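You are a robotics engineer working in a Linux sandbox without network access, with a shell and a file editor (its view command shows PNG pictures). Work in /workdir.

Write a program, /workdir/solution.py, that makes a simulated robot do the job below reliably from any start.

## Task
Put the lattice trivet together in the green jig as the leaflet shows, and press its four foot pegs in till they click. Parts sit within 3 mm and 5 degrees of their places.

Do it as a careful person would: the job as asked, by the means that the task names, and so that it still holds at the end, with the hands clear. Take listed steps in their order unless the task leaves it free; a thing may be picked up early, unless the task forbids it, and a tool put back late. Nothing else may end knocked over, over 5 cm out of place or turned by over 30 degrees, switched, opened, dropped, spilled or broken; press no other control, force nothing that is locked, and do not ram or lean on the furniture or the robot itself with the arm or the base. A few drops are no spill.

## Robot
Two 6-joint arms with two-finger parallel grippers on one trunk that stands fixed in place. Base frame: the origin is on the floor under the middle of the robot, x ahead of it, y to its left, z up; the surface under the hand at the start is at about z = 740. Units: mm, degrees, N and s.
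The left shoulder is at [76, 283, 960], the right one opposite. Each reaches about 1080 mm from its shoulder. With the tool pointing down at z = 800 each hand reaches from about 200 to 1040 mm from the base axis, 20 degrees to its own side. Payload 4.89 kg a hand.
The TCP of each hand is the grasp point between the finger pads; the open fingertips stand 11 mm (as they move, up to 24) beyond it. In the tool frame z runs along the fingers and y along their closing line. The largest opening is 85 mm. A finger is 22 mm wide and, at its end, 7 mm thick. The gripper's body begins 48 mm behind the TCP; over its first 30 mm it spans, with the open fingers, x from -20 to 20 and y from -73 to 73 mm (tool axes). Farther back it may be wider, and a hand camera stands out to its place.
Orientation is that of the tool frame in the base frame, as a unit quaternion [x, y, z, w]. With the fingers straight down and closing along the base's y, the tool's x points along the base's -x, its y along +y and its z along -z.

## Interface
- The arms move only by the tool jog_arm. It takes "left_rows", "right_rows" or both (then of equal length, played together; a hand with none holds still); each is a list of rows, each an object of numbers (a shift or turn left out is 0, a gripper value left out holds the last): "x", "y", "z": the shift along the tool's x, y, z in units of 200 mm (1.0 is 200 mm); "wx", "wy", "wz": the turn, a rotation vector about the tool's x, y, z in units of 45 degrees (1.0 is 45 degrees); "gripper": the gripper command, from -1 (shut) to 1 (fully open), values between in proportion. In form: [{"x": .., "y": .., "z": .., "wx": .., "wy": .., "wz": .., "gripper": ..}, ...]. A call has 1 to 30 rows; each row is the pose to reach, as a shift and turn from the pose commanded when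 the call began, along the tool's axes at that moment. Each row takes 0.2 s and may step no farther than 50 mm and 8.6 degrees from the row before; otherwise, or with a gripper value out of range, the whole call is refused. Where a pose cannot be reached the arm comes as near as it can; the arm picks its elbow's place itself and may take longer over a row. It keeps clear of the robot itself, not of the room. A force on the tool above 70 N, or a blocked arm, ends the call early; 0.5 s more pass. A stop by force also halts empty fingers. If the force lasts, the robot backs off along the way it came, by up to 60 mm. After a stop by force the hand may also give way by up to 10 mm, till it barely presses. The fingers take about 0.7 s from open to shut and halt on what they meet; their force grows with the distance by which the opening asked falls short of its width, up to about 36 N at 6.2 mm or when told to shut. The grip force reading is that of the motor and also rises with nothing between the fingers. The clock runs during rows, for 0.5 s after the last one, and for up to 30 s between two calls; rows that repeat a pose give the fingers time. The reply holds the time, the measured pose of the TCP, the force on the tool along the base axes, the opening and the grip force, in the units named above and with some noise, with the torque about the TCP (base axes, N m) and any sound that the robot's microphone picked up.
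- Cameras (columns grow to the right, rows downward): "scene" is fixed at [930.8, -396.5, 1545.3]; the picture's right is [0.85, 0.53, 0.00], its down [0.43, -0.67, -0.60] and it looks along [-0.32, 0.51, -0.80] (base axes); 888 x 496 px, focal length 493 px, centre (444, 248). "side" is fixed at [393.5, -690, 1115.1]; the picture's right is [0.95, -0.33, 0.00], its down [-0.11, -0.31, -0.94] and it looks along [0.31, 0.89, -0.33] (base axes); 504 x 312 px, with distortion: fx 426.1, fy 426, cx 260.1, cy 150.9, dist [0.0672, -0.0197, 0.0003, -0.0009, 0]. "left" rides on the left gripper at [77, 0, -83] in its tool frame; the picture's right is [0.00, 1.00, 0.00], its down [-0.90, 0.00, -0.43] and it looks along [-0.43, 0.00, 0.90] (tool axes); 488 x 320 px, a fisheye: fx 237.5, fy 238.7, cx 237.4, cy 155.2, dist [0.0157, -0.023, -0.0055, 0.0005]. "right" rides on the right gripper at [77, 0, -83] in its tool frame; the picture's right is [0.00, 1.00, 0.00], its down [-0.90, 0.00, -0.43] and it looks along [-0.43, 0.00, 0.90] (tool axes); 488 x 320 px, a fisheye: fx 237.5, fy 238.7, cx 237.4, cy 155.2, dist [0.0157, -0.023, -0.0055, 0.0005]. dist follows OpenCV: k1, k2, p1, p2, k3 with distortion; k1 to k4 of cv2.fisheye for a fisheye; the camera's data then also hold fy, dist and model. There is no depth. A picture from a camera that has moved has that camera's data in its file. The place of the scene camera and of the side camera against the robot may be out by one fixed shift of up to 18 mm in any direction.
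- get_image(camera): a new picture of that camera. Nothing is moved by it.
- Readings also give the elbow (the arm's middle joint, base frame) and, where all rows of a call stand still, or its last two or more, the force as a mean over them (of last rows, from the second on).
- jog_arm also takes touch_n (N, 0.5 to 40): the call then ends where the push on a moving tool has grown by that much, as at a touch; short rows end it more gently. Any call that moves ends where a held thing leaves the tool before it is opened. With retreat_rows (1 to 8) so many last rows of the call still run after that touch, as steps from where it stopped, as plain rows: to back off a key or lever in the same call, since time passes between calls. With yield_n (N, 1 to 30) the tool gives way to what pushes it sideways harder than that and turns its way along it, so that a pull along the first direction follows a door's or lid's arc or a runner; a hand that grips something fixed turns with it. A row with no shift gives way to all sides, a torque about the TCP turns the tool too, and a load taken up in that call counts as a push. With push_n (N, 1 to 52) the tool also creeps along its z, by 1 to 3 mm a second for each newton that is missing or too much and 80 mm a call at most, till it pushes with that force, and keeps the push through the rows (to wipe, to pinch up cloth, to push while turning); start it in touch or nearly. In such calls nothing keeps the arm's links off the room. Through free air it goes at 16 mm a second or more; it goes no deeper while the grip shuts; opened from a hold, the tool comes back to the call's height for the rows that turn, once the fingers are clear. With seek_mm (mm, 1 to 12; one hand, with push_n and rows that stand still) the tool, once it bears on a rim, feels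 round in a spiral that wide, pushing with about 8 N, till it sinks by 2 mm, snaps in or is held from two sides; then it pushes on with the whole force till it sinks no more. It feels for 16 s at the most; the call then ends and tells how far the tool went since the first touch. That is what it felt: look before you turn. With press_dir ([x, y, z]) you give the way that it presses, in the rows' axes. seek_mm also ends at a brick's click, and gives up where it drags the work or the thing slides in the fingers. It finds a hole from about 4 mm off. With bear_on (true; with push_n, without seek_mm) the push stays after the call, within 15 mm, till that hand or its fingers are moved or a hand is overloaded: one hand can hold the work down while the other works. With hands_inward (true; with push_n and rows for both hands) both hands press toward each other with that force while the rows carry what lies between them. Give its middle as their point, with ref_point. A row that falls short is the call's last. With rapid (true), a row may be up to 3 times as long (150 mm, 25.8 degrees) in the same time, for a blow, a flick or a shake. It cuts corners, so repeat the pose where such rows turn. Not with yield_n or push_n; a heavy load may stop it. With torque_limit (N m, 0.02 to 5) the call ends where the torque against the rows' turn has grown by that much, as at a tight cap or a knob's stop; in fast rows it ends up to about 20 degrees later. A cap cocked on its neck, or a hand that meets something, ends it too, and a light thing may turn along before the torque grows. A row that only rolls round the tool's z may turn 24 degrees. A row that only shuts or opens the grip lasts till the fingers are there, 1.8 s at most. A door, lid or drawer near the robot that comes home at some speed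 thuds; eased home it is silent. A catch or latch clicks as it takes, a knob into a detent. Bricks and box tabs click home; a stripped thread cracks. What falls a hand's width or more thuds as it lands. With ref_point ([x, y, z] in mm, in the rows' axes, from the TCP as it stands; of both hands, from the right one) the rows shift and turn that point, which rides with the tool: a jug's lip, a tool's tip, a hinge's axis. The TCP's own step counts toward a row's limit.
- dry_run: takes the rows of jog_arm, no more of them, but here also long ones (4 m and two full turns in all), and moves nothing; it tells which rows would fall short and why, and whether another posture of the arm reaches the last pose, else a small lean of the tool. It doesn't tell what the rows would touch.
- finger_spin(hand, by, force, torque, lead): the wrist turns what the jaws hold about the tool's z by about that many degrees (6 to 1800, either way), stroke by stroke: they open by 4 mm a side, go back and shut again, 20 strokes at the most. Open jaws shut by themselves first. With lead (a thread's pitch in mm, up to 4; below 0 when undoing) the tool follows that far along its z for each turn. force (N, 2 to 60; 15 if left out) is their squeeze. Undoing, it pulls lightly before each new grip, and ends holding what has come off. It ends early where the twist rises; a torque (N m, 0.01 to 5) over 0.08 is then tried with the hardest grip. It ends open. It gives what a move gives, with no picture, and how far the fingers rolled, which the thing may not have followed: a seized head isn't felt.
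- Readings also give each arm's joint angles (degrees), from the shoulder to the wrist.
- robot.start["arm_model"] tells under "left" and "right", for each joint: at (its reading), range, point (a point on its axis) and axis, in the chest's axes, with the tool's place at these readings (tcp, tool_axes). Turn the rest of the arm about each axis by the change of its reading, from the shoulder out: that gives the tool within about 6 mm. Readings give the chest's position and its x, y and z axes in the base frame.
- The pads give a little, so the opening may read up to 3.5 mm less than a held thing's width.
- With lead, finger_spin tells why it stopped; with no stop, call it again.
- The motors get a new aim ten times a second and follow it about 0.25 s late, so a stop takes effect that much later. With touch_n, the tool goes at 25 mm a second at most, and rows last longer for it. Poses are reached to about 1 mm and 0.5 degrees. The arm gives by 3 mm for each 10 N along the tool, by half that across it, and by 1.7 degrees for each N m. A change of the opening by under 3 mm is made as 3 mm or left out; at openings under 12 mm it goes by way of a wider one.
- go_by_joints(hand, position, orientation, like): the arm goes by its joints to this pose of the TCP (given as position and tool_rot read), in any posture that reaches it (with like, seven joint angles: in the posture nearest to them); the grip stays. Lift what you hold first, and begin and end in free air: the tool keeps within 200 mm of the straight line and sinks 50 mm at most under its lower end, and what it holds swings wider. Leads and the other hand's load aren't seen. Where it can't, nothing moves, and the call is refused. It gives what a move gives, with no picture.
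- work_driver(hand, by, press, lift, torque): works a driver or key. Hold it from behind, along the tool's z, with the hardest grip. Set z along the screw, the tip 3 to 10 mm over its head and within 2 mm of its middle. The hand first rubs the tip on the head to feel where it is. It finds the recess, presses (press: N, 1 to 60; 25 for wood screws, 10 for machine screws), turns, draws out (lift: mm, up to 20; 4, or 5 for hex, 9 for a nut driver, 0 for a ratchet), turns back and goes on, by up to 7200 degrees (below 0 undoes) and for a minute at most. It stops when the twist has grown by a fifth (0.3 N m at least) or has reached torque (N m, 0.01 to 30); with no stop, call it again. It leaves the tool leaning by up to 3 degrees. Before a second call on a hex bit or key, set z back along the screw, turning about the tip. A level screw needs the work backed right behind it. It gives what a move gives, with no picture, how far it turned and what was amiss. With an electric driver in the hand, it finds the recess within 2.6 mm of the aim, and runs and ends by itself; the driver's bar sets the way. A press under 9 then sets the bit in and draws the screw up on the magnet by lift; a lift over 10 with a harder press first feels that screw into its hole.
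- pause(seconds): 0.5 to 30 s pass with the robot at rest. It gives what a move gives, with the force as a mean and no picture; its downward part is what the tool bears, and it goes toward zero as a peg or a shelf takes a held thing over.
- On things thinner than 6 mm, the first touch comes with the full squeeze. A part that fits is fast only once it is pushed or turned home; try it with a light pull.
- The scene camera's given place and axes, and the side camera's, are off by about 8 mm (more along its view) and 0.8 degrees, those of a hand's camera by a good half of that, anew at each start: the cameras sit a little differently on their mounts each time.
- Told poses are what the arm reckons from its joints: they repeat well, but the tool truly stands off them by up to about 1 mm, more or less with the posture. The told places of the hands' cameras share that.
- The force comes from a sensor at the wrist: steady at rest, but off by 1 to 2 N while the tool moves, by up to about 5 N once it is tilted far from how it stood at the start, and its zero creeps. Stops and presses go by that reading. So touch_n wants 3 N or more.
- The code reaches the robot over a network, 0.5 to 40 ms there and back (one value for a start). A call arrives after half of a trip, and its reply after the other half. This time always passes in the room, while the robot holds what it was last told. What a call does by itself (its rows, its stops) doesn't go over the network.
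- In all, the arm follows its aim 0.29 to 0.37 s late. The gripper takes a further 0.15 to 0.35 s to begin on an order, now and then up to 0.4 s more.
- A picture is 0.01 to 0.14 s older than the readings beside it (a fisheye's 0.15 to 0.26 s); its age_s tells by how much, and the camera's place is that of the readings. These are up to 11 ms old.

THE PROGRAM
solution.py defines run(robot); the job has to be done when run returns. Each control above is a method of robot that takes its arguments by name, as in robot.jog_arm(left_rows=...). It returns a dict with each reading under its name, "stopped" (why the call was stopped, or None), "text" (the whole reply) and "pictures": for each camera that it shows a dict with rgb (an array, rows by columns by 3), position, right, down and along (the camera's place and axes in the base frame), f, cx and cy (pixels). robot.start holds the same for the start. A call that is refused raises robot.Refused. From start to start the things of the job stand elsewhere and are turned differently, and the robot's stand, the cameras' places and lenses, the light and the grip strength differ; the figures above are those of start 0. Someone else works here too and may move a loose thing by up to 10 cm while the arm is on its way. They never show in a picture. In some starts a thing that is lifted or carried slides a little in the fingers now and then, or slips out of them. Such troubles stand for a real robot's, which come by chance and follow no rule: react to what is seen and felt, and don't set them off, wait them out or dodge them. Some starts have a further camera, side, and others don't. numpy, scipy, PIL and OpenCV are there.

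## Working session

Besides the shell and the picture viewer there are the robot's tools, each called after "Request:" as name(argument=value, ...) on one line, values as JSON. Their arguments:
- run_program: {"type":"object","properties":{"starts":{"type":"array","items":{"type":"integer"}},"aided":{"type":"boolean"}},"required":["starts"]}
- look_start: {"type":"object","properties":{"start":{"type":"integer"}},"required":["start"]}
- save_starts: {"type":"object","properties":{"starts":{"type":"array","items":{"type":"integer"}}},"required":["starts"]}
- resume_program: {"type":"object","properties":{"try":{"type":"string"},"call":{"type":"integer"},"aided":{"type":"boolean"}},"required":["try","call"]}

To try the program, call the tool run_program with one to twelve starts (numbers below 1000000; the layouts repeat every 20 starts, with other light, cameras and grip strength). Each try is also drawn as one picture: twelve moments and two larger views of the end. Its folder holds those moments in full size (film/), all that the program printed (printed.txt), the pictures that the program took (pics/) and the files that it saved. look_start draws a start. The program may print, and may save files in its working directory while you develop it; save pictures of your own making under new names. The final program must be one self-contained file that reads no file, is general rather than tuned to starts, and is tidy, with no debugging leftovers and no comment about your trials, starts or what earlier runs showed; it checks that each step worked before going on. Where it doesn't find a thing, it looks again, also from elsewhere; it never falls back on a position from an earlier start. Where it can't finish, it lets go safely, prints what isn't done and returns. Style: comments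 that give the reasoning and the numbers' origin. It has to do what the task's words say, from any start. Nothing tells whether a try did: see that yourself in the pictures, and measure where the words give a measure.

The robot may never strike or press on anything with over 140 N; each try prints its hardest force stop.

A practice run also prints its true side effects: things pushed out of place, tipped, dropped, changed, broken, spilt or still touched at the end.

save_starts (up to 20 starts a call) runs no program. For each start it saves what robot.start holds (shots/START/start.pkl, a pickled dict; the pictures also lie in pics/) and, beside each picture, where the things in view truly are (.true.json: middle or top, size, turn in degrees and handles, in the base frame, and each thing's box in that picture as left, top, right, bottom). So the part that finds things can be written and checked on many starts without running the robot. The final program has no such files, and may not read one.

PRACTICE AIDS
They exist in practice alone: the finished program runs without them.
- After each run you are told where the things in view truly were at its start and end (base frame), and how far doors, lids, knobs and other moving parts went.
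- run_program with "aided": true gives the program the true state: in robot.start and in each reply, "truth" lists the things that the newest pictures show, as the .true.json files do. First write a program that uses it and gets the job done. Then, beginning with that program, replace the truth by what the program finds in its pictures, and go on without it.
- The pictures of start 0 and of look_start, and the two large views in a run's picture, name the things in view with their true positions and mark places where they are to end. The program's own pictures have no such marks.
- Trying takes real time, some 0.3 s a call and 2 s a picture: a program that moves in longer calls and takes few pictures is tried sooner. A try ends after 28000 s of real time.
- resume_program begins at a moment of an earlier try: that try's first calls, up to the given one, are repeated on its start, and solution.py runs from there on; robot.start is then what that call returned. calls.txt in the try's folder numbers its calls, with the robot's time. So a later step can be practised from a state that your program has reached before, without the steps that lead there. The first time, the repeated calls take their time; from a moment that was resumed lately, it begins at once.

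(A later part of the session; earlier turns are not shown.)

```bash
cd /workdir; grep -v '#DBG$' src/d_plan.py
```

```text
# ------------------------------------------------------------------ planning

def tilt_of(pose):
    return np.degrees(np.arccos(np.clip(pose.R[2, 2], -1, 1)))


def roll_of(pose):
    """How far a slat is rolled about its length; 0 is the way up that it is used."""
    return np.degrees(np.arctan2(pose.R[2, 1], pose.R[2, 2]))


def slat_grasps(slat):
    """Flat on two faces. One that stands on an edge may also be pinched from above by two edges."""
    roll = roll_of(slat.pose)
    ways = [(0, face, (2, 0, -2, -4)) for face in range(-180, 181, 90) if abs(roll - face) < 55]
    askew = abs(wrap(roll, 90))
    if askew > 15:
        # The jaws don't square it then, and they ride up unless they pass its deeper edge.
        edge = np.hypot(WIDTH, HEIGHT) / 2 * np.sin(np.radians(48 - askew))
        ways.append((10, roll, (edge + 6, edge + 4)))
    # Steps of 4 mm find the cells of the lattice, which are 6 mm wider than a finger.
    steps = np.arange(-21, 22) * PITCH / 12
    for cost, face, depths in ways:
        for spin, lean, along in itertools.product((0, 180), (0, 10, -10, 20), steps):
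            on_notch = face % 180 != 0 and abs(wrap(along, PITCH)) > 12     # little to bear on
            yield (cost + abs(face) / 9 + abs(lean) / 5 + abs(along) / 4 + 15 * on_notch,
                   Pose((along, 0, 0), turn(x=-face) @ attitude(spin, lean)), depths)


def peg_grasps(peg):
    if tilt_of(peg.pose) < 15:
        for spin, lean in itertools.product(range(0, 360, 30), (0, 10, 20)):
            yield lean / 5, Pose(R=attitude(spin - peg.pose.yaw(), lean)), (5, 3.5, 2, 0)
        return
    # A fallen peg is taken by the pads' corner, with the hand leaning part way toward its axis.
    # Hand and peg then share the right angle between them, and neither meets the surface.
    up, axis = peg.pose.R[2], peg.pose.R[:, 2]
    for spin, lean, corner in itertools.product((0, 180), range(-180, 180, 10), (0, -6, 6)):
        R = attitude(np.degrees(np.arctan2(up[1], up[0])) + spin, lean)
        camera_low = (peg.pose.R @ R)[2, 0] < 0
        cost = abs(lean) / 10 + 3 * camera_low + abs(corner) / 6
        yield cost, Pose(R[:, 0] * corner, R), (5, 2, -1, -3)
    if abs(axis[2]) < 0.3:                  # lying along a wall, it has only its two ends free
        for spin, aside in itertools.product((90, -90), (0, -3, 3, -6, 6)):
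            R = peg.pose.R.T @ attitude(np.degrees(np.arctan2(axis[1], axis[0])) + spin)
            yield 20 + abs(aside), Pose(R[:, 0] * aside - (0, 0, STEM_LENGTH / 2), R), (4, 2)
    if axis[2] < -0.3:                      # head down in a cell of the lattice, only its stem
        for spin, lean in itertools.product(range(0, 360, 30), (0, 20, -20, 35, -35)):
            R = peg.pose.R.T @ attitude(spin, lean)
            near_tip = 0, 0, 4 - HEAD_HEIGHT / 2 - STEM_LENGTH
            yield 20 + 20 * abs(R[2, 1]), Pose(near_tip, R), (5, 2)


def grasps(part, yaw):
    """Tool poses in the part's frame that would hold it, each with its air, the best first.

    A depth is how far the fingertips reach past the grasped point. Deep, central and square is
    best, with little turning from `yaw`; leans are for what lies far away or askew. Where there
    is no room for more, 4 mm of air on each side will do.
    """
    ranked = []
    for cost, frame, depths in (peg_grasps if part.stuff == 'peg' else slat_grasps)(part):
        R = part.pose.R @ frame.R
        if R[2, 2] < -np.cos(np.radians(58)):       # any flatter and the hand's body touches
            heading = angles_of(R)[0]
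            cost += abs(heading) / 90 + abs(heading - yaw) / 400
            ranked += [(cost - depth + 30 * (air < AIR), frame.backed(tip_of(0) - depth), air)
                       for depth in depths for air in (AIR, 8)]
    return [option[1:] for option in sorted(ranked, key=lambda option: option[0])]


def width_of(part, held):
    """How wide the part is between the jaws."""
    return round(np.ptp(part.outline() @ held.R[1]))


def in_jaws(part, held):
    """How a part that lay at `held` in the tool's frame sits once the jaws have squared it."""
    across, axis = np.eye(3)[1], held.R[:, 2]
    if part.stuff == 'peg' and abs(axis[1]) < 0.7:
        face = (across - axis * axis[1]) / np.sqrt(1 - axis[1] ** 2)
    else:
        face = max(np.r_[held.R.T, -held.R.T], key=lambda normal: normal[1])
        if face[1] < np.cos(np.radians(14)):        # held by two edges, it stays as it is
            face = across
    R = turn(*np.degrees(np.cross(face, across))) @ held.R
    spread = part.outline() @ R[1]
    return Pose((held.p[0], -(spread.max() + spread.min()) / 2, held.p[2]), R)


def resting(part, held, jig, side):
    """Orientations in which to let a part go, the best first, each with the one that it falls into.

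    Let go within 28 degrees of lying on a face, a slat falls onto that face: its section
    tips only at about 40. A peg is laid with its head toward the arm's own side; on its
    head, it falls over from 35 degrees on.
    """
    if part.stuff == 'peg':
        turns = [attitude(yaw, lean) @ held.R
                 for yaw in range(-120, 121, 30) for lean in range(-55, 56, 5)]
        turns.sort(key=lambda R: 4 * abs(R[2, 2]) - side * R[1, 2])
        return [(R, R) for R in turns if R[2, 2] > -np.cos(np.radians(40))]
    roll, ways = roll_of(Pose(R=DOWN @ held.R)), []
    for face, short, heading in grid((0, 90, -90, 180), (0, 14, 28), (90, -90, 0, 180)):
        off, along = wrap(roll - face), jig.R @ turn(z=heading)
        if abs(off) < 58:
            ways.append((along @ turn(x=face + np.clip(off, -short, short)), along @ turn(x=face)))
    return ways


class Planner:
    """Works out how to move one part through the model as it stands."""

    def __init__(self, jig, scene, part):
        self.jig, self.part = jig.pose, part
        others = [other for other in scene if other is not part]
        self.floor, self.wide_floor = Floor(jig, others), Floor(jig, others, margin=4)

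    def free(self, arm, tool, lift):
        return self.floor.allows(tool) and arm.reaches(tool) and arm.reaches(tool.raised(lift))

    def hand_clearance(self, tool, *gaps):
        return min(self.floor.clearance(tool(hand_points(gap))) for gap in gaps)

    def clear_grasps(self, yaw):
        """The grasps, with their openings, that leave the fingers some room on all sides."""
        for grasp, air in grasps(self.part, yaw):
            tool, width = self.part.pose @ grasp, width_of(self.part, grasp.inv())
            gaps = width, width + air, width + 1.3 * air
            if all(self.hand_clearance(tool @ Pose((x, 0, 0)), *gaps) > 1.5 for x in both(1)):
                yield grasp, width + air

    def grasp(self, arms, place):
        """An arm, grasp and opening that bring the part to its place, or else nearer to that."""
        uses = functools.partial(self.way_in, place=place), self.handover, self.rest
        clear = self.clear_grasps(angles_of(arms[0].aim.R)[0])
        for use, options in zip(uses, itertools.tee(clear, len(uses))):
            for grasp, opening in options:
                held = in_jaws(self.part, grasp.inv())
                for arm in arms:
                    if use(arm, held) and self.free(arm, self.part.pose @ grasp, 60):
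                        return arm, grasp, opening
        return None

    def way_in(self, arm, held, place, allowed=None):
        """The tool pose that puts the part, so held, into its place. None if there is none.

        A slat fits either way round, a peg in any. The hand may land `allowed` mm before
        the part is home. A peg only has to be started: the fingertips press it on from there.
        """
        peg, now = self.part.stuff == 'peg', angles_of((self.part.pose @ held.inv()).R)[0]
        if not peg and abs(held.R[1, 1]) < 0.99:    # its sides don't lie on the pads
            return None
        if allowed is None:
            allowed = GUIDED['peg'] - 1 if peg else -1
        options = []
        for spin in range(0, 360, 30 if peg else 180):
            tool = self.jig @ place.turned(z=spin) @ held.inv()
            if tool.R[2, 2] < -0.5:
                short, yaw = -self.hand_clearance(tool, WIDTH, RELEASED), angles_of(tool.R)[0]
                if short < allowed:
                    options.append((max(short, 0) + (abs(yaw) + 2 * abs(yaw - now)) / 90, tool))
        options.sort(key=lambda option: option[0])
        return next((tool for _, tool in options if self.free(arm, tool, 50)), None)

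    def handover(self, arm, held):
        """The two tool poses that pass a slat, held by the wrong faces, to the other hand. Or None.

        One hand can't roll far enough over a flat board. So each comes from its own side, rolled
        by 45 degrees, over the jig, and the second gets the slat a quarter turn nearer to upright.
        """
        if self.part.stuff == 'peg' or np.abs(held.R[1]).max() < 0.97:
            return None
        for heading, roll in itertools.product((0, 180), (45, -45, 135, -135)):
            slat = Pose(self.jig.p, turn(z=heading) @ turn(x=roll))
            give = slat @ held.inv()
            # The second hand takes the land that is farther from the first one's knuckles.
            land = slat.p - (np.copysign(PITCH, give.backed(60).p[0] - slat.p[0]), 0, 0)
            take = Pose(land, attitude(roll=45 * arm.sign)).backed(tip_of(0) - 5)
            square = abs(give.R[:, 2] @ take.R[:, 2]) < 0.1 and give.R[2, 2] < 0
            if square and slat.R[:, 2] @ (give.R[:, 2] - take.R[:, 2]) > 0.5:
                hand = hand_points(HEIGHT + AIR)
                points = np.r_[give(hand), take(hand), slat(self.part.outline())]
                lift = CLEARANCE - self.wide_floor.clearance(points)
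                give, take = give.raised(lift), take.raised(lift)
                if self.free(arm, give, 50) and self.free(arm.partner, take, 50):
                    return give, take
        return None

    def rest(self, arm, held):
        """A tool pose that lays the part on a free spot of the board. None if there is none."""
        part, floor, side, peg = self.part, self.wide_floor, arm.sign, self.part.stuff == 'peg'
        places = self.jig(grid(range(*BOARD_X, 8), range(*BOARD_Y, 8), [-JIG_HEIGHT]))
        places = places[np.abs(floor(places) - floor.board) < 1]
        # Near the arm's own side there is the most freedom to take a peg again.
        handy = self.jig((0, side * 200, 0)) if peg else part.pose.p
        places = places[np.argsort(np.linalg.norm(places - handy, axis=1))]
        hand = np.vstack([hand_points(gap) for gap in (WIDTH, width_of(part, held) + AIR)])
        under_hand = -3 if peg else 1       # a peg may fall the last 3 mm
        # Leave bare board all round it, for the fingers, and more where it may roll.
        margins = grid((-AIR, 0, AIR), (-AIR, 0, AIR), [0]) * (2 if peg else 1)
        for R, flat in resting(part, held, self.jig, side):
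            tool = Pose((0, 0, -(part.outline() @ R[2]).min()), R) @ held.inv()
            if tool(hand)[:, 2].min() < under_hand:
                continue
            room = ((part.outline()[::3] @ flat.T)[:, None] + margins).reshape(-1, 3)
            spots = places[np.abs(floor(places[:, None] + room) - floor.board).max(1) < 1]
            spots = spots[floor.clearance(spots[:, None] + tool(hand)) > under_hand]
            for spot in spots[::max(len(spots) // 8, 1)]:
                if self.free(arm, Pose(spot + tool.p, tool.R), 50):
                    return Pose(spot + tool.p, tool.R)
        return None

    def way_out(self):
        """The shift, along a free way, that leaves the most room round a part that is hemmed in."""
        ends = [(0, 0, 4), (0, 0, -20)] if self.part.stuff == 'peg' else [(-88, 0, 0), (88, 0, 0)]
        core = self.part.pose(np.linspace(*ends, 23)) - (0, 0, 3)
        ways = np.array([self.jig.R @ turn(z=angle)[:, 0] for angle in range(0, 360, 15)])
        ring = (core[:, None] + 25 * ways).reshape(-1, 3)
        lowest = min(self.floor(core[11]), self.floor.board) - 1        # not off the board
        options = []
        for way, far in itertools.product(ways, range(30, 91, 15)):
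            swept = core + np.linspace(6, far, 20)[:, None, None] * way
            if self.floor(swept[-1, 11]) >= lowest and self.wide_floor.clearance(swept).min() > 0:
                room = np.mean(self.floor(ring + far * way) < ring[:, 2])
                options.append((room - far / 2000, far * way))
        return max(options, key=lambda option: option[0])[1] if options else None

    def route(self, arm, goal):
        """Tool poses that carry the load low over the model, so that a slip is a short fall.

        Of several curves, the one is taken that passes over the least. None if there is none.
        """
        points = np.vstack([arm.held(self.part.outline()), hand_points(WIDTH)])
        start, shares = arm.aim, np.linspace(0, 1, 61)
        turns = [pose.R for pose in between(start, goal, np.minimum(shares / 0.7, 1))]
        body = points @ np.transpose(turns, (0, 2, 1))
        straight = start.p[:2] + np.outer(shares, (goal.p - start.p)[:2])
        routes = []
        for bend in grid(*[range(-160, 161, 80)] * 2):
            line = np.zeros((len(shares), 3))
            line[:, :2] = straight + np.outer(2 * shares * (1 - shares), bend)
            line[:, 2] = CLEARANCE - self.wide_floor.clearance(body + line[:, None])
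            fall = line[:, 2] + body[:, :, 2].min(1) - self.floor.board
            steps = np.linalg.norm(np.diff(line[:, :2], axis=0), axis=1)
            routes.append((steps @ fall[1:].clip(CLEARANCE) ** 2, line))
        for _, line in sorted(routes, key=lambda route: route[0]):
            # Rise early and sink late, by 1 mm for each mm of the way.
            apart = np.linalg.norm(line[:, None, :2] - line[:, :2], axis=2)
            line[:, 2] = (line[:, 2] - (apart - 8).clip(0)).max(1)
            path = [Pose(p, R) for p, R in zip(line, turns)]
            if all(self.floor.allows(pose) and arm.reaches(pose) for pose in path[::10]):
                return path
        return None
```

Request:
run_program(starts=[200,201,202,203,204,205,206,207,208,209,210,211], aided=false)

```text
start 200: the program ran to its end; ended at 711 s after 357 calls; force stops 0; side effects: none; picture: runs/029_start200/film.png
truly, at the start (base frame, mm): drilled walnut slat middle [646.0, 315.0, 769.0], turned -88.0 degrees; drilled maple slat middle [702.0, -175.0, 769.0], turned -92.0 degrees; plain walnut slat middle [590.0, 315.0, 769.0], turned -89.0 degrees; plain maple slat middle [758.0, -175.0, 769.0], turned -91.0 degrees; plain walnut slat middle [758.0, 315.0, 769.0], turned -91.0 degrees; plain maple slat middle [646.0, -175.0, 769.0], turned -89.0 degrees; drilled walnut slat middle [702.0, 315.0, 769.0], turned -92.0 degrees; drilled maple slat middle [590.0, -175.0, 769.0], turned -88.0 degrees; foot peg middle [808.0, 145.0, 774.0], turned -90.0 degrees; foot peg middle [808.0, 95.0, 774.0], turned -90.0 degrees; foot peg middle [808.0, 45.0, 774.0], turned -90.0 degrees; foot peg middle [808.0, -5.0, 774.0], turned -90.0 degrees; trivet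 jig middle [653.0, 70.0, 766.0], turned -90.0 degrees; trivet kit board middle [695.0, 70.0, 757.0], turned -90.0 degrees
truly, at the end (base frame, mm): drilled walnut slat middle [585.0, 70.0, 778.0], turned -90.0 degrees; drilled maple slat middle [654.0, 139.0, 777.0], turned 180.0 degrees; plain walnut slat middle [631.0, 70.0, 777.0], turned -90.0 degrees; plain maple slat middle [654.0, 47.0, 777.0], turned 180.0 degrees; plain walnut slat middle [677.0, 70.0, 777.0], turned -90.0 degrees; plain maple slat middle [654.0, 93.0, 777.0], turned 0.0 degrees; drilled walnut slat middle [723.0, 69.0, 778.0], turned -90.0 degrees; drilled maple slat middle [654.0, 1.0, 777.0], turned 0.0 degrees; foot peg middle [723.0, 138.0, 785.0], turned -91.0 degrees; foot peg middle [586.0, 139.0, 785.0], turned -90.0 degrees; foot peg middle [586.0, 1.0, 785.0], turned -90.0 degrees; foot peg middle [723.0, 0.0, 785.0], turned -91.0 degrees; oak drawer pull middle [405.0, -640.0, 754.0], turned 87.0 degrees; walnut candle block middle [485.0, -650.0, 754.0], turned 98.0 degrees; beech door wedge middle [570.0, -640.0, 754.0], turned 94.0 degrees; trivet jig middle [654.0, 70.0, 766.0], turned -90.0 degrees
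the plain maple slat slipped out of the fingers; trying again
the drilled maple slat slipped out of the fingers; trying again
The trivet is together and its four pegs are home.

start 201: the program ran to its end; ended at 596 s after 321 calls; force stops 0; side effects: none; picture: runs/029_start201/film.png
truly, at the start (base frame, mm): drilled walnut slat middle [646.0, 265.0, 769.0], turned -88.0 degrees; drilled maple slat middle [702.0, -225.0, 769.0], turned -92.0 degrees; plain walnut slat middle [590.0, 265.0, 769.0], turned -89.0 degrees; plain maple slat middle [758.0, -225.0, 769.0], turned -91.0 degrees; plain walnut slat middle [758.0, 265.0, 769.0], turned -91.0 degrees; plain maple slat middle [646.0, -225.0, 769.0], turned -89.0 degrees; drilled walnut slat middle [702.0, 265.0, 769.0], turned -92.0 degrees; drilled maple slat middle [590.0, -225.0, 769.0], turned -88.0 degrees; foot peg middle [808.0, 95.0, 774.0], turned -90.0 degrees; foot peg middle [808.0, 45.0, 774.0], turned -90.0 degrees; foot peg middle [808.0, -5.0, 774.0], turned -90.0 degrees; foot peg middle [808.0, -55.0, 774.0], turned -90.0 degrees; trivet jig middle [653.0, 20.0, 766.0], turned -90.0 degrees
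truly, at the end (base frame, mm): drilled walnut slat middle [584.0, 20.0, 778.0], turned -90.0 degrees; drilled maple slat middle [653.0, 89.0, 777.0], turned -180.0 degrees; plain walnut slat middle [630.0, 20.0, 777.0], turned -90.0 degrees; plain maple slat middle [653.0, -3.0, 777.0], turned -180.0 degrees; plain walnut slat middle [676.0, 20.0, 777.0], turned -90.0 degrees; plain maple slat middle [653.0, 43.0, 777.0], turned 0.0 degrees; drilled walnut slat middle [722.0, 20.0, 778.0], turned -90.0 degrees; drilled maple slat middle [653.0, -49.0, 777.0], turned 0.0 degrees; foot peg middle [584.0, -49.0, 785.0], turned -91.0 degrees; foot peg middle [722.0, -49.0, 785.0], turned -91.0 degrees; foot peg middle [722.0, 89.0, 785.0], turned -90.0 degrees; foot peg middle [584.0, 89.0, 785.0], turned -90.0 degrees; oak drawer pull middle [405.0, -690.0, 754.0], turned 87.0 degrees; walnut candle block middle [485.0, -700.0, 754.0], turned 98.0 degrees; beech door wedge middle [570.0, -690.0, 754.0], turned 94.0 degrees
The trivet is together and its four pegs are home.

start 202: the program ran to its end; ended at 787 s after 380 calls; force stops 0; side effects: none; picture: runs/029_start202/film.png
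truly, at the start (base frame, mm): drilled walnut slat middle [646.0, 315.0, 769.0], turned -88.0 degrees; drilled maple slat middle [702.0, -175.0, 769.0], turned -92.0 degrees; plain walnut slat middle [590.0, 315.0, 769.0], turned -89.0 degrees; plain maple slat middle [758.0, -175.0, 769.0], turned -91.0 degrees; plain walnut slat middle [758.0, 315.0, 769.0], turned -91.0 degrees; plain maple slat middle [646.0, -175.0, 769.0], turned -89.0 degrees; drilled walnut slat middle [702.0, 315.0, 769.0], turned -92.0 degrees; drilled maple slat middle [590.0, -175.0, 769.0], turned -88.0 degrees; foot peg middle [808.0, 145.0, 774.0], turned -90.0 degrees; foot peg middle [808.0, 95.0, 774.0], turned -90.0 degrees; foot peg middle [808.0, 45.0, 774.0], turned -90.0 degrees; foot peg middle [808.0, -5.0, 774.0], turned -90.0 degrees; trivet jig middle [653.0, 70.0, 766.0], turned -90.0 degrees; trivet kit board middle [695.0, 70.0, 757.0], turned -90.0 degrees; trivet leaflet middle [976.0, 46.0, 873.0], turned -89.0 degrees
truly, at the end (base frame, mm): drilled walnut slat middle [585.0, 70.0, 778.0], turned -90.0 degrees; drilled maple slat middle [654.0, 139.0, 777.0], turned -180.0 degrees; plain walnut slat middle [677.0, 70.0, 777.0], turned -90.0 degrees; plain maple slat middle [654.0, 47.0, 777.0], turned -180.0 degrees; plain walnut slat middle [631.0, 70.0, 777.0], turned -90.0 degrees; plain maple slat middle [654.0, 93.0, 777.0], turned -180.0 degrees; drilled walnut slat middle [723.0, 70.0, 778.0], turned -90.0 degrees; drilled maple slat middle [654.0, 1.0, 777.0], turned 0.0 degrees; foot peg middle [723.0, 139.0, 785.0], turned -89.0 degrees; foot peg middle [586.0, 139.0, 785.0], turned -89.0 degrees; foot peg middle [585.0, 1.0, 785.0], turned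 -90.0 degrees; foot peg middle [723.0, 1.0, 785.0], turned -91.0 degrees; oak drawer pull middle [405.0, -640.0, 754.0], turned 87.0 degrees; walnut candle block middle [485.0, -650.0, 754.0], turned 98.0 degrees; beech door wedge middle [570.0, -640.0, 754.0], turned 94.0 degrees; trivet jig middle [654.0, 70.0, 766.0], turned -90.0 degrees
the plain walnut slat is not where it was; trying again
the plain walnut slat slipped out of the fingers; trying again
the drilled maple slat slipped out of the fingers; trying again
The trivet is together and its four pegs are home.

start 203: the program ran to its end; ended at 608 s after 322 calls; force stops 0; side effects: none; picture: runs/029_start203/film.png
truly, at the start (base frame, mm): drilled walnut slat middle [696.0, 265.0, 769.0], turned -88.0 degrees; drilled maple slat middle [752.0, -225.0, 769.0], turned -92.0 degrees; plain walnut slat middle [640.0, 265.0, 769.0], turned -89.0 degrees; plain maple slat middle [808.0, -225.0, 769.0], turned -91.0 degrees; plain walnut slat middle [808.0, 265.0, 769.0], turned -91.0 degrees; plain maple slat middle [696.0, -225.0, 769.0], turned -89.0 degrees; drilled walnut slat middle [752.0, 265.0, 769.0], turned -92.0 degrees; drilled maple slat middle [640.0, -225.0, 769.0], turned -88.0 degrees; foot peg middle [858.0, 95.0, 774.0], turned -90.0 degrees; foot peg middle [858.0, 45.0, 774.0], turned -90.0 degrees; foot peg middle [858.0, -5.0, 774.0], turned -90.0 degrees; foot peg middle [858.0, -55.0, 774.0], turned -90.0 degrees; trivet jig middle [703.0, 20.0, 766.0], turned -90.0 degrees; trivet kit board middle [745.0, 20.0, 757.0], turned -90.0 degrees
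truly, at the end (base frame, mm): drilled walnut slat middle [635.0, 20.0, 778.0], turned -90.0 degrees; drilled maple slat middle [704.0, 89.0, 777.0], turned 180.0 degrees; plain walnut slat middle [681.0, 20.0, 777.0], turned -90.0 degrees; plain maple slat middle [704.0, -3.0, 777.0], turned 180.0 degrees; plain walnut slat middle [727.0, 20.0, 777.0], turned -90.0 degrees; plain maple slat middle [704.0, 43.0, 777.0], turned 0.0 degrees; drilled walnut slat middle [773.0, 20.0, 778.0], turned -90.0 degrees; drilled maple slat middle [704.0, -49.0, 777.0], turned 0.0 degrees; foot peg middle [773.0, 89.0, 785.0], turned -90.0 degrees; foot peg middle [635.0, 89.0, 785.0], turned -116.0 degrees; foot peg middle [635.0, -49.0, 785.0], turned -85.0 degrees; foot peg middle [773.0, -49.0, 785.0], turned -89.0 degrees; oak drawer pull middle [455.0, -690.0, 754.0], turned 87.0 degrees; walnut candle block middle [535.0, -700.0, 754.0], turned 98.0 degrees; beech door wedge middle [620.0, -690.0, 754.0], turned 94.0 degrees
The trivet is together and its four pegs are home.

start 204: the program ran to its end; ended at 680 s after 358 calls; force stops 0; side effects: none; picture: runs/029_start204/film.png
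truly, at the start (base frame, mm): drilled walnut slat middle [596.0, 265.0, 769.0], turned -88.0 degrees; drilled maple slat middle [652.0, -225.0, 769.0], turned -92.0 degrees; plain walnut slat middle [540.0, 265.0, 769.0], turned -89.0 degrees; plain maple slat middle [708.0, -225.0, 769.0], turned -91.0 degrees; plain walnut slat middle [708.0, 265.0, 769.0], turned -91.0 degrees; plain maple slat middle [596.0, -225.0, 769.0], turned -89.0 degrees; drilled walnut slat middle [652.0, 265.0, 769.0], turned -92.0 degrees; drilled maple slat middle [540.0, -225.0, 769.0], turned -88.0 degrees; foot peg middle [758.0, 95.0, 774.0], turned -90.0 degrees; foot peg middle [758.0, 45.0, 774.0], turned -90.0 degrees; foot peg middle [758.0, -5.0, 774.0], turned -90.0 degrees; foot peg middle [758.0, -55.0, 774.0], turned -90.0 degrees; trivet jig middle [603.0, 20.0, 766.0], turned -90.0 degrees; trivet kit board middle [645.0, 20.0, 757.0], turned -90.0 degrees
truly, at the end (base frame, mm): drilled walnut slat middle [533.0, 20.0, 778.0], turned -90.0 degrees; drilled maple slat middle [602.0, 90.0, 777.0], turned 180.0 degrees; plain walnut slat middle [579.0, 21.0, 777.0], turned -90.0 degrees; plain maple slat middle [602.0, -2.0, 777.0], turned 180.0 degrees; plain walnut slat middle [625.0, 21.0, 777.0], turned -90.0 degrees; plain maple slat middle [602.0, 44.0, 777.0], turned 0.0 degrees; drilled walnut slat middle [671.0, 20.0, 778.0], turned -90.0 degrees; drilled maple slat middle [602.0, -48.0, 777.0], turned 0.0 degrees; foot peg middle [671.0, 89.0, 785.0], turned -90.0 degrees; foot peg middle [533.0, 89.0, 785.0], turned -90.0 degrees; foot peg middle [533.0, -49.0, 785.0], turned -90.0 degrees; foot peg middle [671.0, -49.0, 785.0], turned -90.0 degrees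; walnut candle block middle [435.0, -700.0, 754.0], turned 98.0 degrees; oak drawer pull middle [355.0, -690.0, 754.0], turned 87.0 degrees; beech door wedge middle [520.0, -690.0, 754.0], turned 94.0 degrees
the plain walnut slat slipped out of the fingers; trying again
the drilled maple slat slipped out of the fingers; trying again
The trivet is together and its four pegs are home.

start 205: the program ran to its end; ended at 597 s after 321 calls; force stops 0; side effects: none; picture: runs/029_start205/film.png
truly, at the start (base frame, mm): drilled walnut slat middle [646.0, 315.0, 769.0], turned -88.0 degrees; drilled maple slat middle [702.0, -175.0, 769.0], turned -92.0 degrees; plain walnut slat middle [590.0, 315.0, 769.0], turned -89.0 degrees; plain maple slat middle [758.0, -175.0, 769.0], turned -91.0 degrees; plain walnut slat middle [758.0, 315.0, 769.0], turned -91.0 degrees; plain maple slat middle [646.0, -175.0, 769.0], turned -89.0 degrees; drilled walnut slat middle [702.0, 315.0, 769.0], turned -92.0 degrees; drilled maple slat middle [590.0, -175.0, 769.0], turned -88.0 degrees; foot peg middle [808.0, 145.0, 774.0], turned -90.0 degrees; foot peg middle [808.0, 95.0, 774.0], turned -90.0 degrees; foot peg middle [808.0, 45.0, 774.0], turned -90.0 degrees; foot peg middle [808.0, -5.0, 774.0], turned -90.0 degrees; trivet jig middle [653.0, 70.0, 766.0], turned -90.0 degrees; trivet kit board middle [695.0, 70.0, 757.0], turned -90.0 degrees; trivet leaflet middle [973.0, 76.0, 873.0], turned -89.0 degrees
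truly, at the end (base frame, mm): drilled walnut slat middle [585.0, 70.0, 778.0], turned -90.0 degrees; drilled maple slat middle [654.0, 139.0, 777.0], turned 180.0 degrees; plain walnut slat middle [631.0, 70.0, 777.0], turned -90.0 degrees; plain maple slat middle [654.0, 47.0, 777.0], turned 180.0 degrees; plain walnut slat middle [677.0, 70.0, 777.0], turned -90.0 degrees; plain maple slat middle [654.0, 94.0, 777.0], turned 0.0 degrees; drilled walnut slat middle [723.0, 70.0, 778.0], turned -90.0 degrees; drilled maple slat middle [655.0, 1.0, 777.0], turned 0.0 degrees; foot peg middle [723.0, 139.0, 785.0], turned -90.0 degrees; foot peg middle [585.0, 139.0, 785.0], turned -90.0 degrees; foot peg middle [585.0, 1.0, 785.0], turned -74.0 degrees; foot peg middle [723.0, 1.0, 785.0], turned -90.0 degrees; oak drawer pull middle [405.0, -640.0, 754.0], turned 87.0 degrees; walnut candle block middle [485.0, -650.0, 754.0], turned 98.0 degrees; beech door wedge middle [570.0, -640.0, 754.0], turned 94.0 degrees; trivet jig middle [654.0, 70.0, 766.0], turned -90.0 degrees
The trivet is together and its four pegs are home.

start 206: the program ran to its end; ended at 655 s after 344 calls; force stops 0; side effects: none; picture: runs/029_start206/film.png
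truly, at the start (base frame, mm): drilled walnut slat middle [646.0, 265.0, 769.0], turned -88.0 degrees; drilled maple slat middle [702.0, -225.0, 769.0], turned -92.0 degrees; plain walnut slat middle [590.0, 265.0, 769.0], turned -89.0 degrees; plain maple slat middle [758.0, -225.0, 769.0], turned -91.0 degrees; plain walnut slat middle [758.0, 265.0, 769.0], turned -91.0 degrees; plain maple slat middle [646.0, -225.0, 769.0], turned -89.0 degrees; drilled walnut slat middle [702.0, 265.0, 769.0], turned -92.0 degrees; drilled maple slat middle [590.0, -225.0, 769.0], turned -88.0 degrees; foot peg middle [808.0, 95.0, 774.0], turned -90.0 degrees; foot peg middle [808.0, 45.0, 774.0], turned -90.0 degrees; foot peg middle [808.0, -5.0, 774.0], turned -90.0 degrees; foot peg middle [808.0, -55.0, 774.0], turned -90.0 degrees; trivet jig middle [653.0, 20.0, 766.0], turned -90.0 degrees; trivet kit board middle [695.0, 20.0, 757.0], turned -90.0 degrees; trivet leaflet middle [980.0, 2.0, 873.0], turned -90.0 degrees
truly, at the end (base frame, mm): drilled walnut slat middle [723.0, 20.0, 778.0], turned -90.0 degrees; drilled maple slat middle [654.0, 89.0, 777.0], turned -180.0 degrees; plain walnut slat middle [631.0, 20.0, 777.0], turned -90.0 degrees; plain maple slat middle [654.0, -3.0, 777.0], turned -180.0 degrees; plain walnut slat middle [677.0, 20.0, 777.0], turned -90.0 degrees; plain maple slat middle [654.0, 43.0, 777.0], turned 0.0 degrees; drilled walnut slat middle [585.0, 20.0, 778.0], turned -90.0 degrees; drilled maple slat middle [654.0, -49.0, 777.0], turned 0.0 degrees; foot peg middle [723.0, 89.0, 785.0], turned -90.0 degrees; foot peg middle [585.0, -49.0, 785.0], turned -90.0 degrees; foot peg middle [585.0, 89.0, 785.0], turned -90.0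 degrees; foot peg middle [723.0, -49.0, 785.0], turned -90.0 degrees; oak drawer pull middle [405.0, -690.0, 754.0], turned 87.0 degrees; walnut candle block middle [485.0, -700.0, 754.0], turned 98.0 degrees; beech door wedge middle [570.0, -690.0, 754.0], turned 94.0 degrees
the drilled walnut slat is not where it was; trying again
The trivet is together and its four pegs are home.

start 207: the program ran to its end; ended at 587 s after 323 calls; force stops 0; side effects: none; picture: runs/029_start207/film.png
truly, at the start (base frame, mm): drilled walnut slat middle [646.0, 265.0, 769.0], turned -88.0 degrees; drilled maple slat middle [702.0, -225.0, 769.0], turned -92.0 degrees; plain walnut slat middle [590.0, 265.0, 769.0], turned -89.0 degrees; plain maple slat middle [758.0, -225.0, 769.0], turned -91.0 degrees; plain walnut slat middle [758.0, 265.0, 769.0], turned -91.0 degrees; plain maple slat middle [646.0, -225.0, 769.0], turned -89.0 degrees; drilled walnut slat middle [702.0, 265.0, 769.0], turned -92.0 degrees; drilled maple slat middle [590.0, -225.0, 769.0], turned -88.0 degrees; foot peg middle [808.0, 95.0, 774.0], turned -90.0 degrees; foot peg middle [808.0, 45.0, 774.0], turned -90.0 degrees; foot peg middle [808.0, -5.0, 774.0], turned -90.0 degrees; foot peg middle [808.0, -55.0, 774.0], turned -90.0 degrees; trivet jig middle [653.0, 20.0, 766.0], turned -90.0 degrees; trivet kit board middle [695.0, 20.0, 757.0], turned -90.0 degrees
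truly, at the end (base frame, mm): drilled walnut slat middle [585.0, 20.0, 778.0], turned -90.0 degrees; drilled maple slat middle [653.0, 89.0, 777.0], turned 180.0 degrees; plain walnut slat middle [631.0, 20.0, 777.0], turned -90.0 degrees; plain maple slat middle [654.0, -3.0, 777.0], turned 180.0 degrees; plain walnut slat middle [677.0, 20.0, 777.0], turned -90.0 degrees; plain maple slat middle [654.0, 43.0, 777.0], turned 0.0 degrees; drilled walnut slat middle [723.0, 20.0, 778.0], turned -90.0 degrees; drilled maple slat middle [654.0, -49.0, 777.0], turned 0.0 degrees; foot peg middle [723.0, 89.0, 785.0], turned -90.0 degrees; foot peg middle [585.0, -49.0, 785.0], turned -90.0 degrees; foot peg middle [585.0, 89.0, 785.0], turned -90.0 degrees; foot peg middle [723.0, -49.0, 785.0], turned -89.0 degrees; oak drawer pull middle [405.0, -690.0, 754.0], turned 87.0 degrees; walnut candle block middle [485.0, -700.0, 754.0], turned 98.0 degrees; beech door wedge middle [570.0, -690.0, 754.0], turned 94.0 degrees
The trivet is together and its four pegs are home.

start 208: the program ran to its end; ended at 586 s after 322 calls; force stops 0; side effects: none; picture: runs/029_start208/film.png
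truly, at the start (base frame, mm): drilled walnut slat middle [596.0, 315.0, 769.0], turned -88.0 degrees; drilled maple slat middle [652.0, -175.0, 769.0], turned -92.0 degrees; plain walnut slat middle [540.0, 315.0, 769.0], turned -89.0 degrees; plain maple slat middle [708.0, -175.0, 769.0], turned -91.0 degrees; plain walnut slat middle [708.0, 315.0, 769.0], turned -91.0 degrees; plain maple slat middle [596.0, -175.0, 769.0], turned -89.0 degrees; drilled walnut slat middle [652.0, 315.0, 769.0], turned -92.0 degrees; drilled maple slat middle [540.0, -175.0, 769.0], turned -88.0 degrees; foot peg middle [758.0, 145.0, 774.0], turned -90.0 degrees; foot peg middle [758.0, 95.0, 774.0], turned -90.0 degrees; foot peg middle [758.0, 45.0, 774.0], turned -90.0 degrees; foot peg middle [758.0, -5.0, 774.0], turned -90.0 degrees; trivet jig middle [603.0, 70.0, 766.0], turned -90.0 degrees; trivet kit board middle [645.0, 70.0, 757.0], turned -90.0 degrees
truly, at the end (base frame, mm): drilled walnut slat middle [535.0, 70.0, 778.0], turned -90.0 degrees; drilled maple slat middle [604.0, 140.0, 777.0], turned -180.0 degrees; plain walnut slat middle [581.0, 70.0, 777.0], turned -90.0 degrees; plain maple slat middle [604.0, 48.0, 777.0], turned 180.0 degrees; plain walnut slat middle [627.0, 70.0, 777.0], turned -90.0 degrees; plain maple slat middle [604.0, 94.0, 777.0], turned 0.0 degrees; drilled walnut slat middle [673.0, 71.0, 778.0], turned -90.0 degrees; drilled maple slat middle [604.0, 2.0, 777.0], turned 0.0 degrees; foot peg middle [673.0, 140.0, 785.0], turned -90.0 degrees; foot peg middle [535.0, 139.0, 785.0], turned -90.0 degrees; foot peg middle [535.0, 1.0, 785.0], turned -89.0 degrees; foot peg middle [673.0, 2.0, 785.0], turned -90.0 degrees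; walnut candle block middle [435.0, -650.0, 754.0], turned 98.0 degrees; oak drawer pull middle [355.0, -640.0, 754.0], turned 87.0 degrees; beech door wedge middle [520.0, -640.0, 754.0], turned 94.0 degrees; trivet jig middle [604.0, 70.0, 766.0], turned -90.0 degrees
The trivet is together and its four pegs are home.

start 209: the program ran to its end; ended at 884 s after 414 calls; force stops 0; side effects: none; picture: runs/029_start209/film.png
truly, at the start (base frame, mm): drilled walnut slat middle [646.0, 365.0, 769.0], turned -88.0 degrees; drilled maple slat middle [702.0, -125.0, 769.0], turned -92.0 degrees; plain walnut slat middle [590.0, 365.0, 769.0], turned -89.0 degrees; plain maple slat middle [758.0, -125.0, 769.0], turned -91.0 degrees; plain walnut slat middle [758.0, 365.0, 769.0], turned -91.0 degrees; plain maple slat middle [646.0, -125.0, 769.0], turned -89.0 degrees; drilled walnut slat middle [702.0, 365.0, 769.0], turned -92.0 degrees; drilled maple slat middle [590.0, -125.0, 769.0], turned -88.0 degrees; foot peg middle [808.0, 195.0, 774.0], turned -90.0 degrees; foot peg middle [808.0, 145.0, 774.0], turned -90.0 degrees; foot peg middle [808.0, 95.0, 774.0], turned -90.0 degrees; foot peg middle [808.0, 45.0, 774.0], turned -90.0 degrees; trivet jig middle [653.0, 120.0, 766.0], turned -90.0 degrees; trivet kit board middle [695.0, 120.0, 757.0], turned -90.0 degrees
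truly, at the end (base frame, mm): drilled walnut slat middle [723.0, 120.0, 778.0], turned -90.0 degrees; drilled maple slat middle [654.0, 189.0, 777.0], turned -180.0 degrees; plain walnut slat middle [631.0, 120.0, 777.0], turned -90.0 degrees; plain maple slat middle [654.0, 97.0, 777.0], turned -180.0 degrees; plain walnut slat middle [677.0, 120.0, 777.0], turned -90.0 degrees; plain maple slat middle [654.0, 143.0, 777.0], turned -180.0 degrees; drilled walnut slat middle [585.0, 119.0, 778.0], turned -90.0 degrees; drilled maple slat middle [654.0, 51.0, 777.0], turned 0.0 degrees; foot peg middle [723.0, 189.0, 785.0], turned -90.0 degrees; foot peg middle [585.0, 188.0, 785.0], turned -91.0 degrees; foot peg middle [585.0, 50.0, 785.0], turned -90.0 degrees; foot peg middle [723.0, 51.0, 785.0], turned -91.0 degrees; oak drawer pull middle [405.0, -590.0, 754.0], turned 87.0 degrees; walnut candle block middle [485.0, -600.0, 754.0], turned 98.0 degrees; beech door wedge middle [570.0, -590.0, 754.0], turned 94.0 degrees; trivet jig middle [654.0, 120.0, 766.0], turned -90.0 degrees
the drilled walnut slat is not where it was; trying again
seen from close by, that one is a plain walnut slat; trying again
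seen from close by, that one is a plain walnut slat; trying again
seen from close by, that one is a plain walnut slat; trying again
the plain maple slat slipped out of the fingers; trying again
the drilled maple slat slipped out of the fingers; trying again
The trivet is together and its four pegs are home.

start 210: the program ran to its end; ended at 714 s after 363 calls; force stops 0; side effects: none; picture: runs/029_start210/film.png
truly, at the start (base frame, mm): drilled walnut slat middle [696.0, 215.0, 769.0], turned -88.0 degrees; drilled maple slat middle [752.0, -275.0, 769.0], turned -92.0 degrees; plain walnut slat middle [640.0, 215.0, 769.0], turned -89.0 degrees; plain maple slat middle [808.0, -275.0, 769.0], turned -91.0 degrees; plain walnut slat middle [808.0, 215.0, 769.0], turned -91.0 degrees; plain maple slat middle [696.0, -275.0, 769.0], turned -89.0 degrees; drilled walnut slat middle [752.0, 215.0, 769.0], turned -92.0 degrees; drilled maple slat middle [640.0, -275.0, 769.0], turned -88.0 degrees; foot peg middle [858.0, 45.0, 774.0], turned -90.0 degrees; foot peg middle [858.0, -5.0, 774.0], turned -90.0 degrees; foot peg middle [858.0, -55.0, 774.0], turned -90.0 degrees; foot peg middle [858.0, -105.0, 774.0], turned -90.0 degrees; trivet jig middle [703.0, -30.0, 766.0], turned -90.0 degrees; trivet kit board middle [745.0, -30.0, 757.0], turned -90.0 degrees
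truly, at the end (base frame, mm): drilled walnut slat middle [635.0, -30.0, 778.0], turned -90.0 degrees; drilled maple slat middle [704.0, 39.0, 777.0], turned -180.0 degrees; plain walnut slat middle [681.0, -30.0, 777.0], turned -90.0 degrees; plain maple slat middle [704.0, -53.0, 777.0], turned -180.0 degrees; plain walnut slat middle [727.0, -30.0, 777.0], turned -90.0 degrees; plain maple slat middle [704.0, -7.0, 777.0], turned 0.0 degrees; drilled walnut slat middle [773.0, -30.0, 778.0], turned -90.0 degrees; drilled maple slat middle [704.0, -99.0, 777.0], turned 0.0 degrees; foot peg middle [773.0, 39.0, 785.0], turned -89.0 degrees; foot peg middle [635.0, 38.0, 785.0], turned -90.0 degrees; foot peg middle [635.0, -99.0, 785.0], turned -82.0 degrees; foot peg middle [773.0, -99.0, 785.0], turned -90.0 degrees; oak drawer pull middle [455.0, -740.0, 754.0], turned 87.0 degrees; walnut candle block middle [535.0, -750.0, 754.0], turned 98.0 degrees
the plain walnut slat slipped out of the fingers; trying again
the foot peg slipped out of the fingers; trying again
The trivet is together and its four pegs are home.

start 211: the program ran to its end; ended at 749 s after 370 calls; force stops 0; side effects: none; picture: runs/029_start211/film.png
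truly, at the start (base frame, mm): drilled walnut slat middle [746.0, 365.0, 769.0], turned -88.0 degrees; drilled maple slat middle [802.0, -125.0, 769.0], turned -92.0 degrees; plain walnut slat middle [690.0, 365.0, 769.0], turned -89.0 degrees; plain maple slat middle [858.0, -125.0, 769.0], turned -91.0 degrees; plain walnut slat middle [858.0, 365.0, 769.0], turned -91.0 degrees; plain maple slat middle [746.0, -125.0, 769.0], turned -89.0 degrees; drilled walnut slat middle [802.0, 365.0, 769.0], turned -92.0 degrees; drilled maple slat middle [690.0, -125.0, 769.0], turned -88.0 degrees; foot peg middle [908.0, 195.0, 774.0], turned -90.0 degrees; foot peg middle [908.0, 145.0, 774.0], turned -90.0 degrees; foot peg middle [908.0, 95.0, 774.0], turned -90.0 degrees; foot peg middle [908.0, 45.0, 774.0], turned -90.0 degrees; trivet jig middle [753.0, 120.0, 766.0], turned -90.0 degrees; trivet kit board middle [795.0, 120.0, 757.0], turned -90.0 degrees
truly, at the end (base frame, mm): drilled walnut slat middle [685.0, 116.0, 778.0], turned -90.0 degrees; drilled maple slat middle [753.0, 185.0, 777.0], turned -180.0 degrees; plain walnut slat middle [731.0, 116.0, 777.0], turned -90.0 degrees; plain maple slat middle [754.0, 93.0, 777.0], turned -180.0 degrees; plain walnut slat middle [777.0, 116.0, 777.0], turned -90.0 degrees; plain maple slat middle [754.0, 139.0, 777.0], turned -180.0 degrees; drilled walnut slat middle [823.0, 116.0, 778.0], turned -90.0 degrees; drilled maple slat middle [754.0, 47.0, 777.0], turned 0.0 degrees; foot peg middle [822.0, 185.0, 785.0], turned -89.0 degrees; foot peg middle [685.0, 47.0, 785.0], turned -90.0 degrees; foot peg middle [685.0, 185.0, 785.0], turned -89.0 degrees; foot peg middle [823.0, 47.0, 785.0], turned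 -89.0 degrees; oak drawer pull middle [505.0, -590.0, 754.0], turned 87.0 degrees; walnut candle block middle [585.0, -600.0, 754.0], turned 98.0 degrees; beech door wedge middle [670.0, -590.0, 754.0], turned 94.0 degrees
the plain walnut slat is not where it was; trying again
the plain walnut slat slipped out of the fingers; trying again
The trivet is together and its four pegs are home.
```

View /workdir/runs/029_start209/film.png

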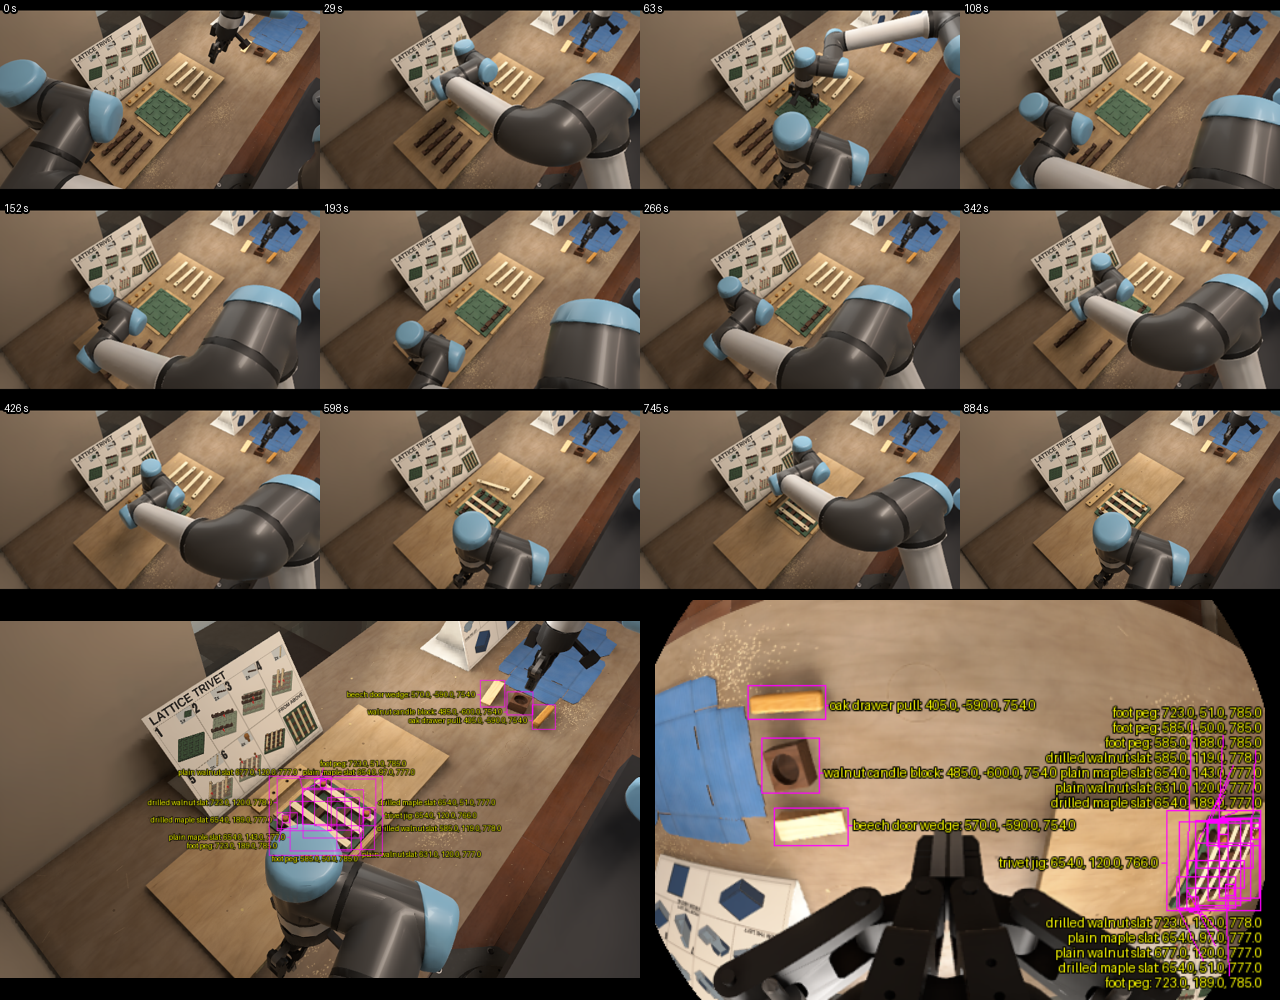

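View /workdir/runs/029_start211/film.png

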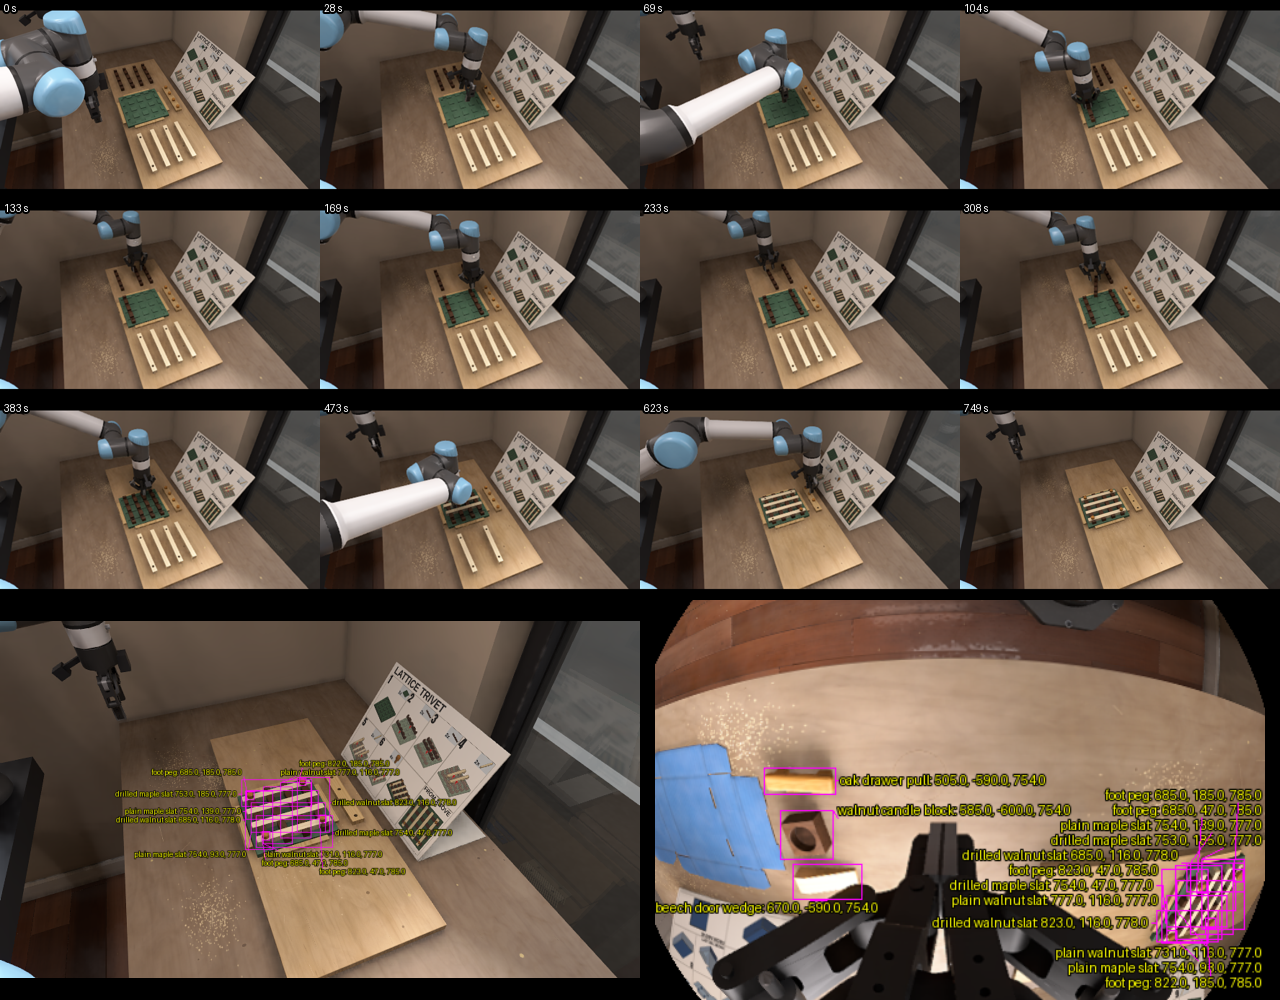

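```bash
cd /workdir; cp solution.py /tmp/solution_029.py; rm -rf /tmp/src_029; cp -r src /tmp/src_029; ls runs/029_start211 runs/029_start211/pics | head -30; wc -l runs/029_start211/calls.txt; sed -n 1,6p runs/029_start211/calls.txt | cut -c1-300; cat dev/dbg.py | head -80
```

```text
runs/029_start211:
calls.txt
film
film.png
pics
printed.txt
solution.py

runs/029_start211/pics:
000_left.json
000_left.png
000_right.json
000_right.png
000_scene.json
000_scene.png
000_side.json
000_side.png
004_left.json
004_left.png
006_left.json
006_left.png
009_left.json
009_left.png
012_left.json
012_left.png
014_left.json
014_left.png
017_left.json
017_left.png
019_left.json
370 runs/029_start211/calls.txt
1 4.0 s jog_arm
2 7.5 s jog_arm
3 7.5 s get_image
4 9.8 s jog_arm
5 9.8 s get_image
6 14.1 s jog_arm


import pickle, builtins
np.set_printoptions(precision=1, suppress=True, linewidth=200)
def pack(v):
    p = dict(v.picture); p['rgb'] = cv2.imencode('.png', np.asarray(p['rgb'], np.uint8))[1]
    return dict(pic=p, pose=(v.pose.p, v.pose.R), hand=(v.hand[0].pose.p, v.hand[0].pose.R), gap=v.gap, truth=v.truth, gain=v.rgb.mean((0, 1)) / np.asarray(v.picture['rgb']).mean((0, 1)))
def say(self, part, views):
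    c = [t for v in views for t in (v.truth or []) if part.stuff in t['name']]
    me = part.pose.p - (part.pose.R[:, 2] * 8.5 if part.stuff == 'peg' else 0)
    out = '@%s tilt %.0f' % (np.round(self.jig.pose.inv()(me)), tilt_of(part.pose))
    if c:
        t = min(c, key=lambda t: np.linalg.norm(t['centre'] - me))
        out += ' err %s tt %s' % (me - t['centre'], t.get('tilt'))
    return out
Job.say = say
LOG = open('log.txt', 'w'); VIEWS = []
def print(*a):
    builtins.print(*a, file=LOG, flush=True)
    if str(a[0]).startswith(('Stopped', 'The trivet')): builtins.print(*a)
_look = Job.look
def look(self):
    v = _look(self); a = self.arm
    VIEWS.append(dict(view=pack(v), side=a.side, level=getattr(a, 'level', None), load=self.parts.index(a.load) if a.load else None, held=a.load and (a.held.p, a.held.R),
                      scene=[(p.stuff, p.drilled, p.pose.p, p.pose.R, p.place and (p.place.p, p.place.R)) for p in self.scene()]))
    print('        [view %d]' % (len(VIEWS) - 1))
    return v
Job.look = look
_run = run
def run(robot):
    try: _run(robot)
    finally: pickle.dump(VIEWS, open('views.pkl', 'wb'))
```

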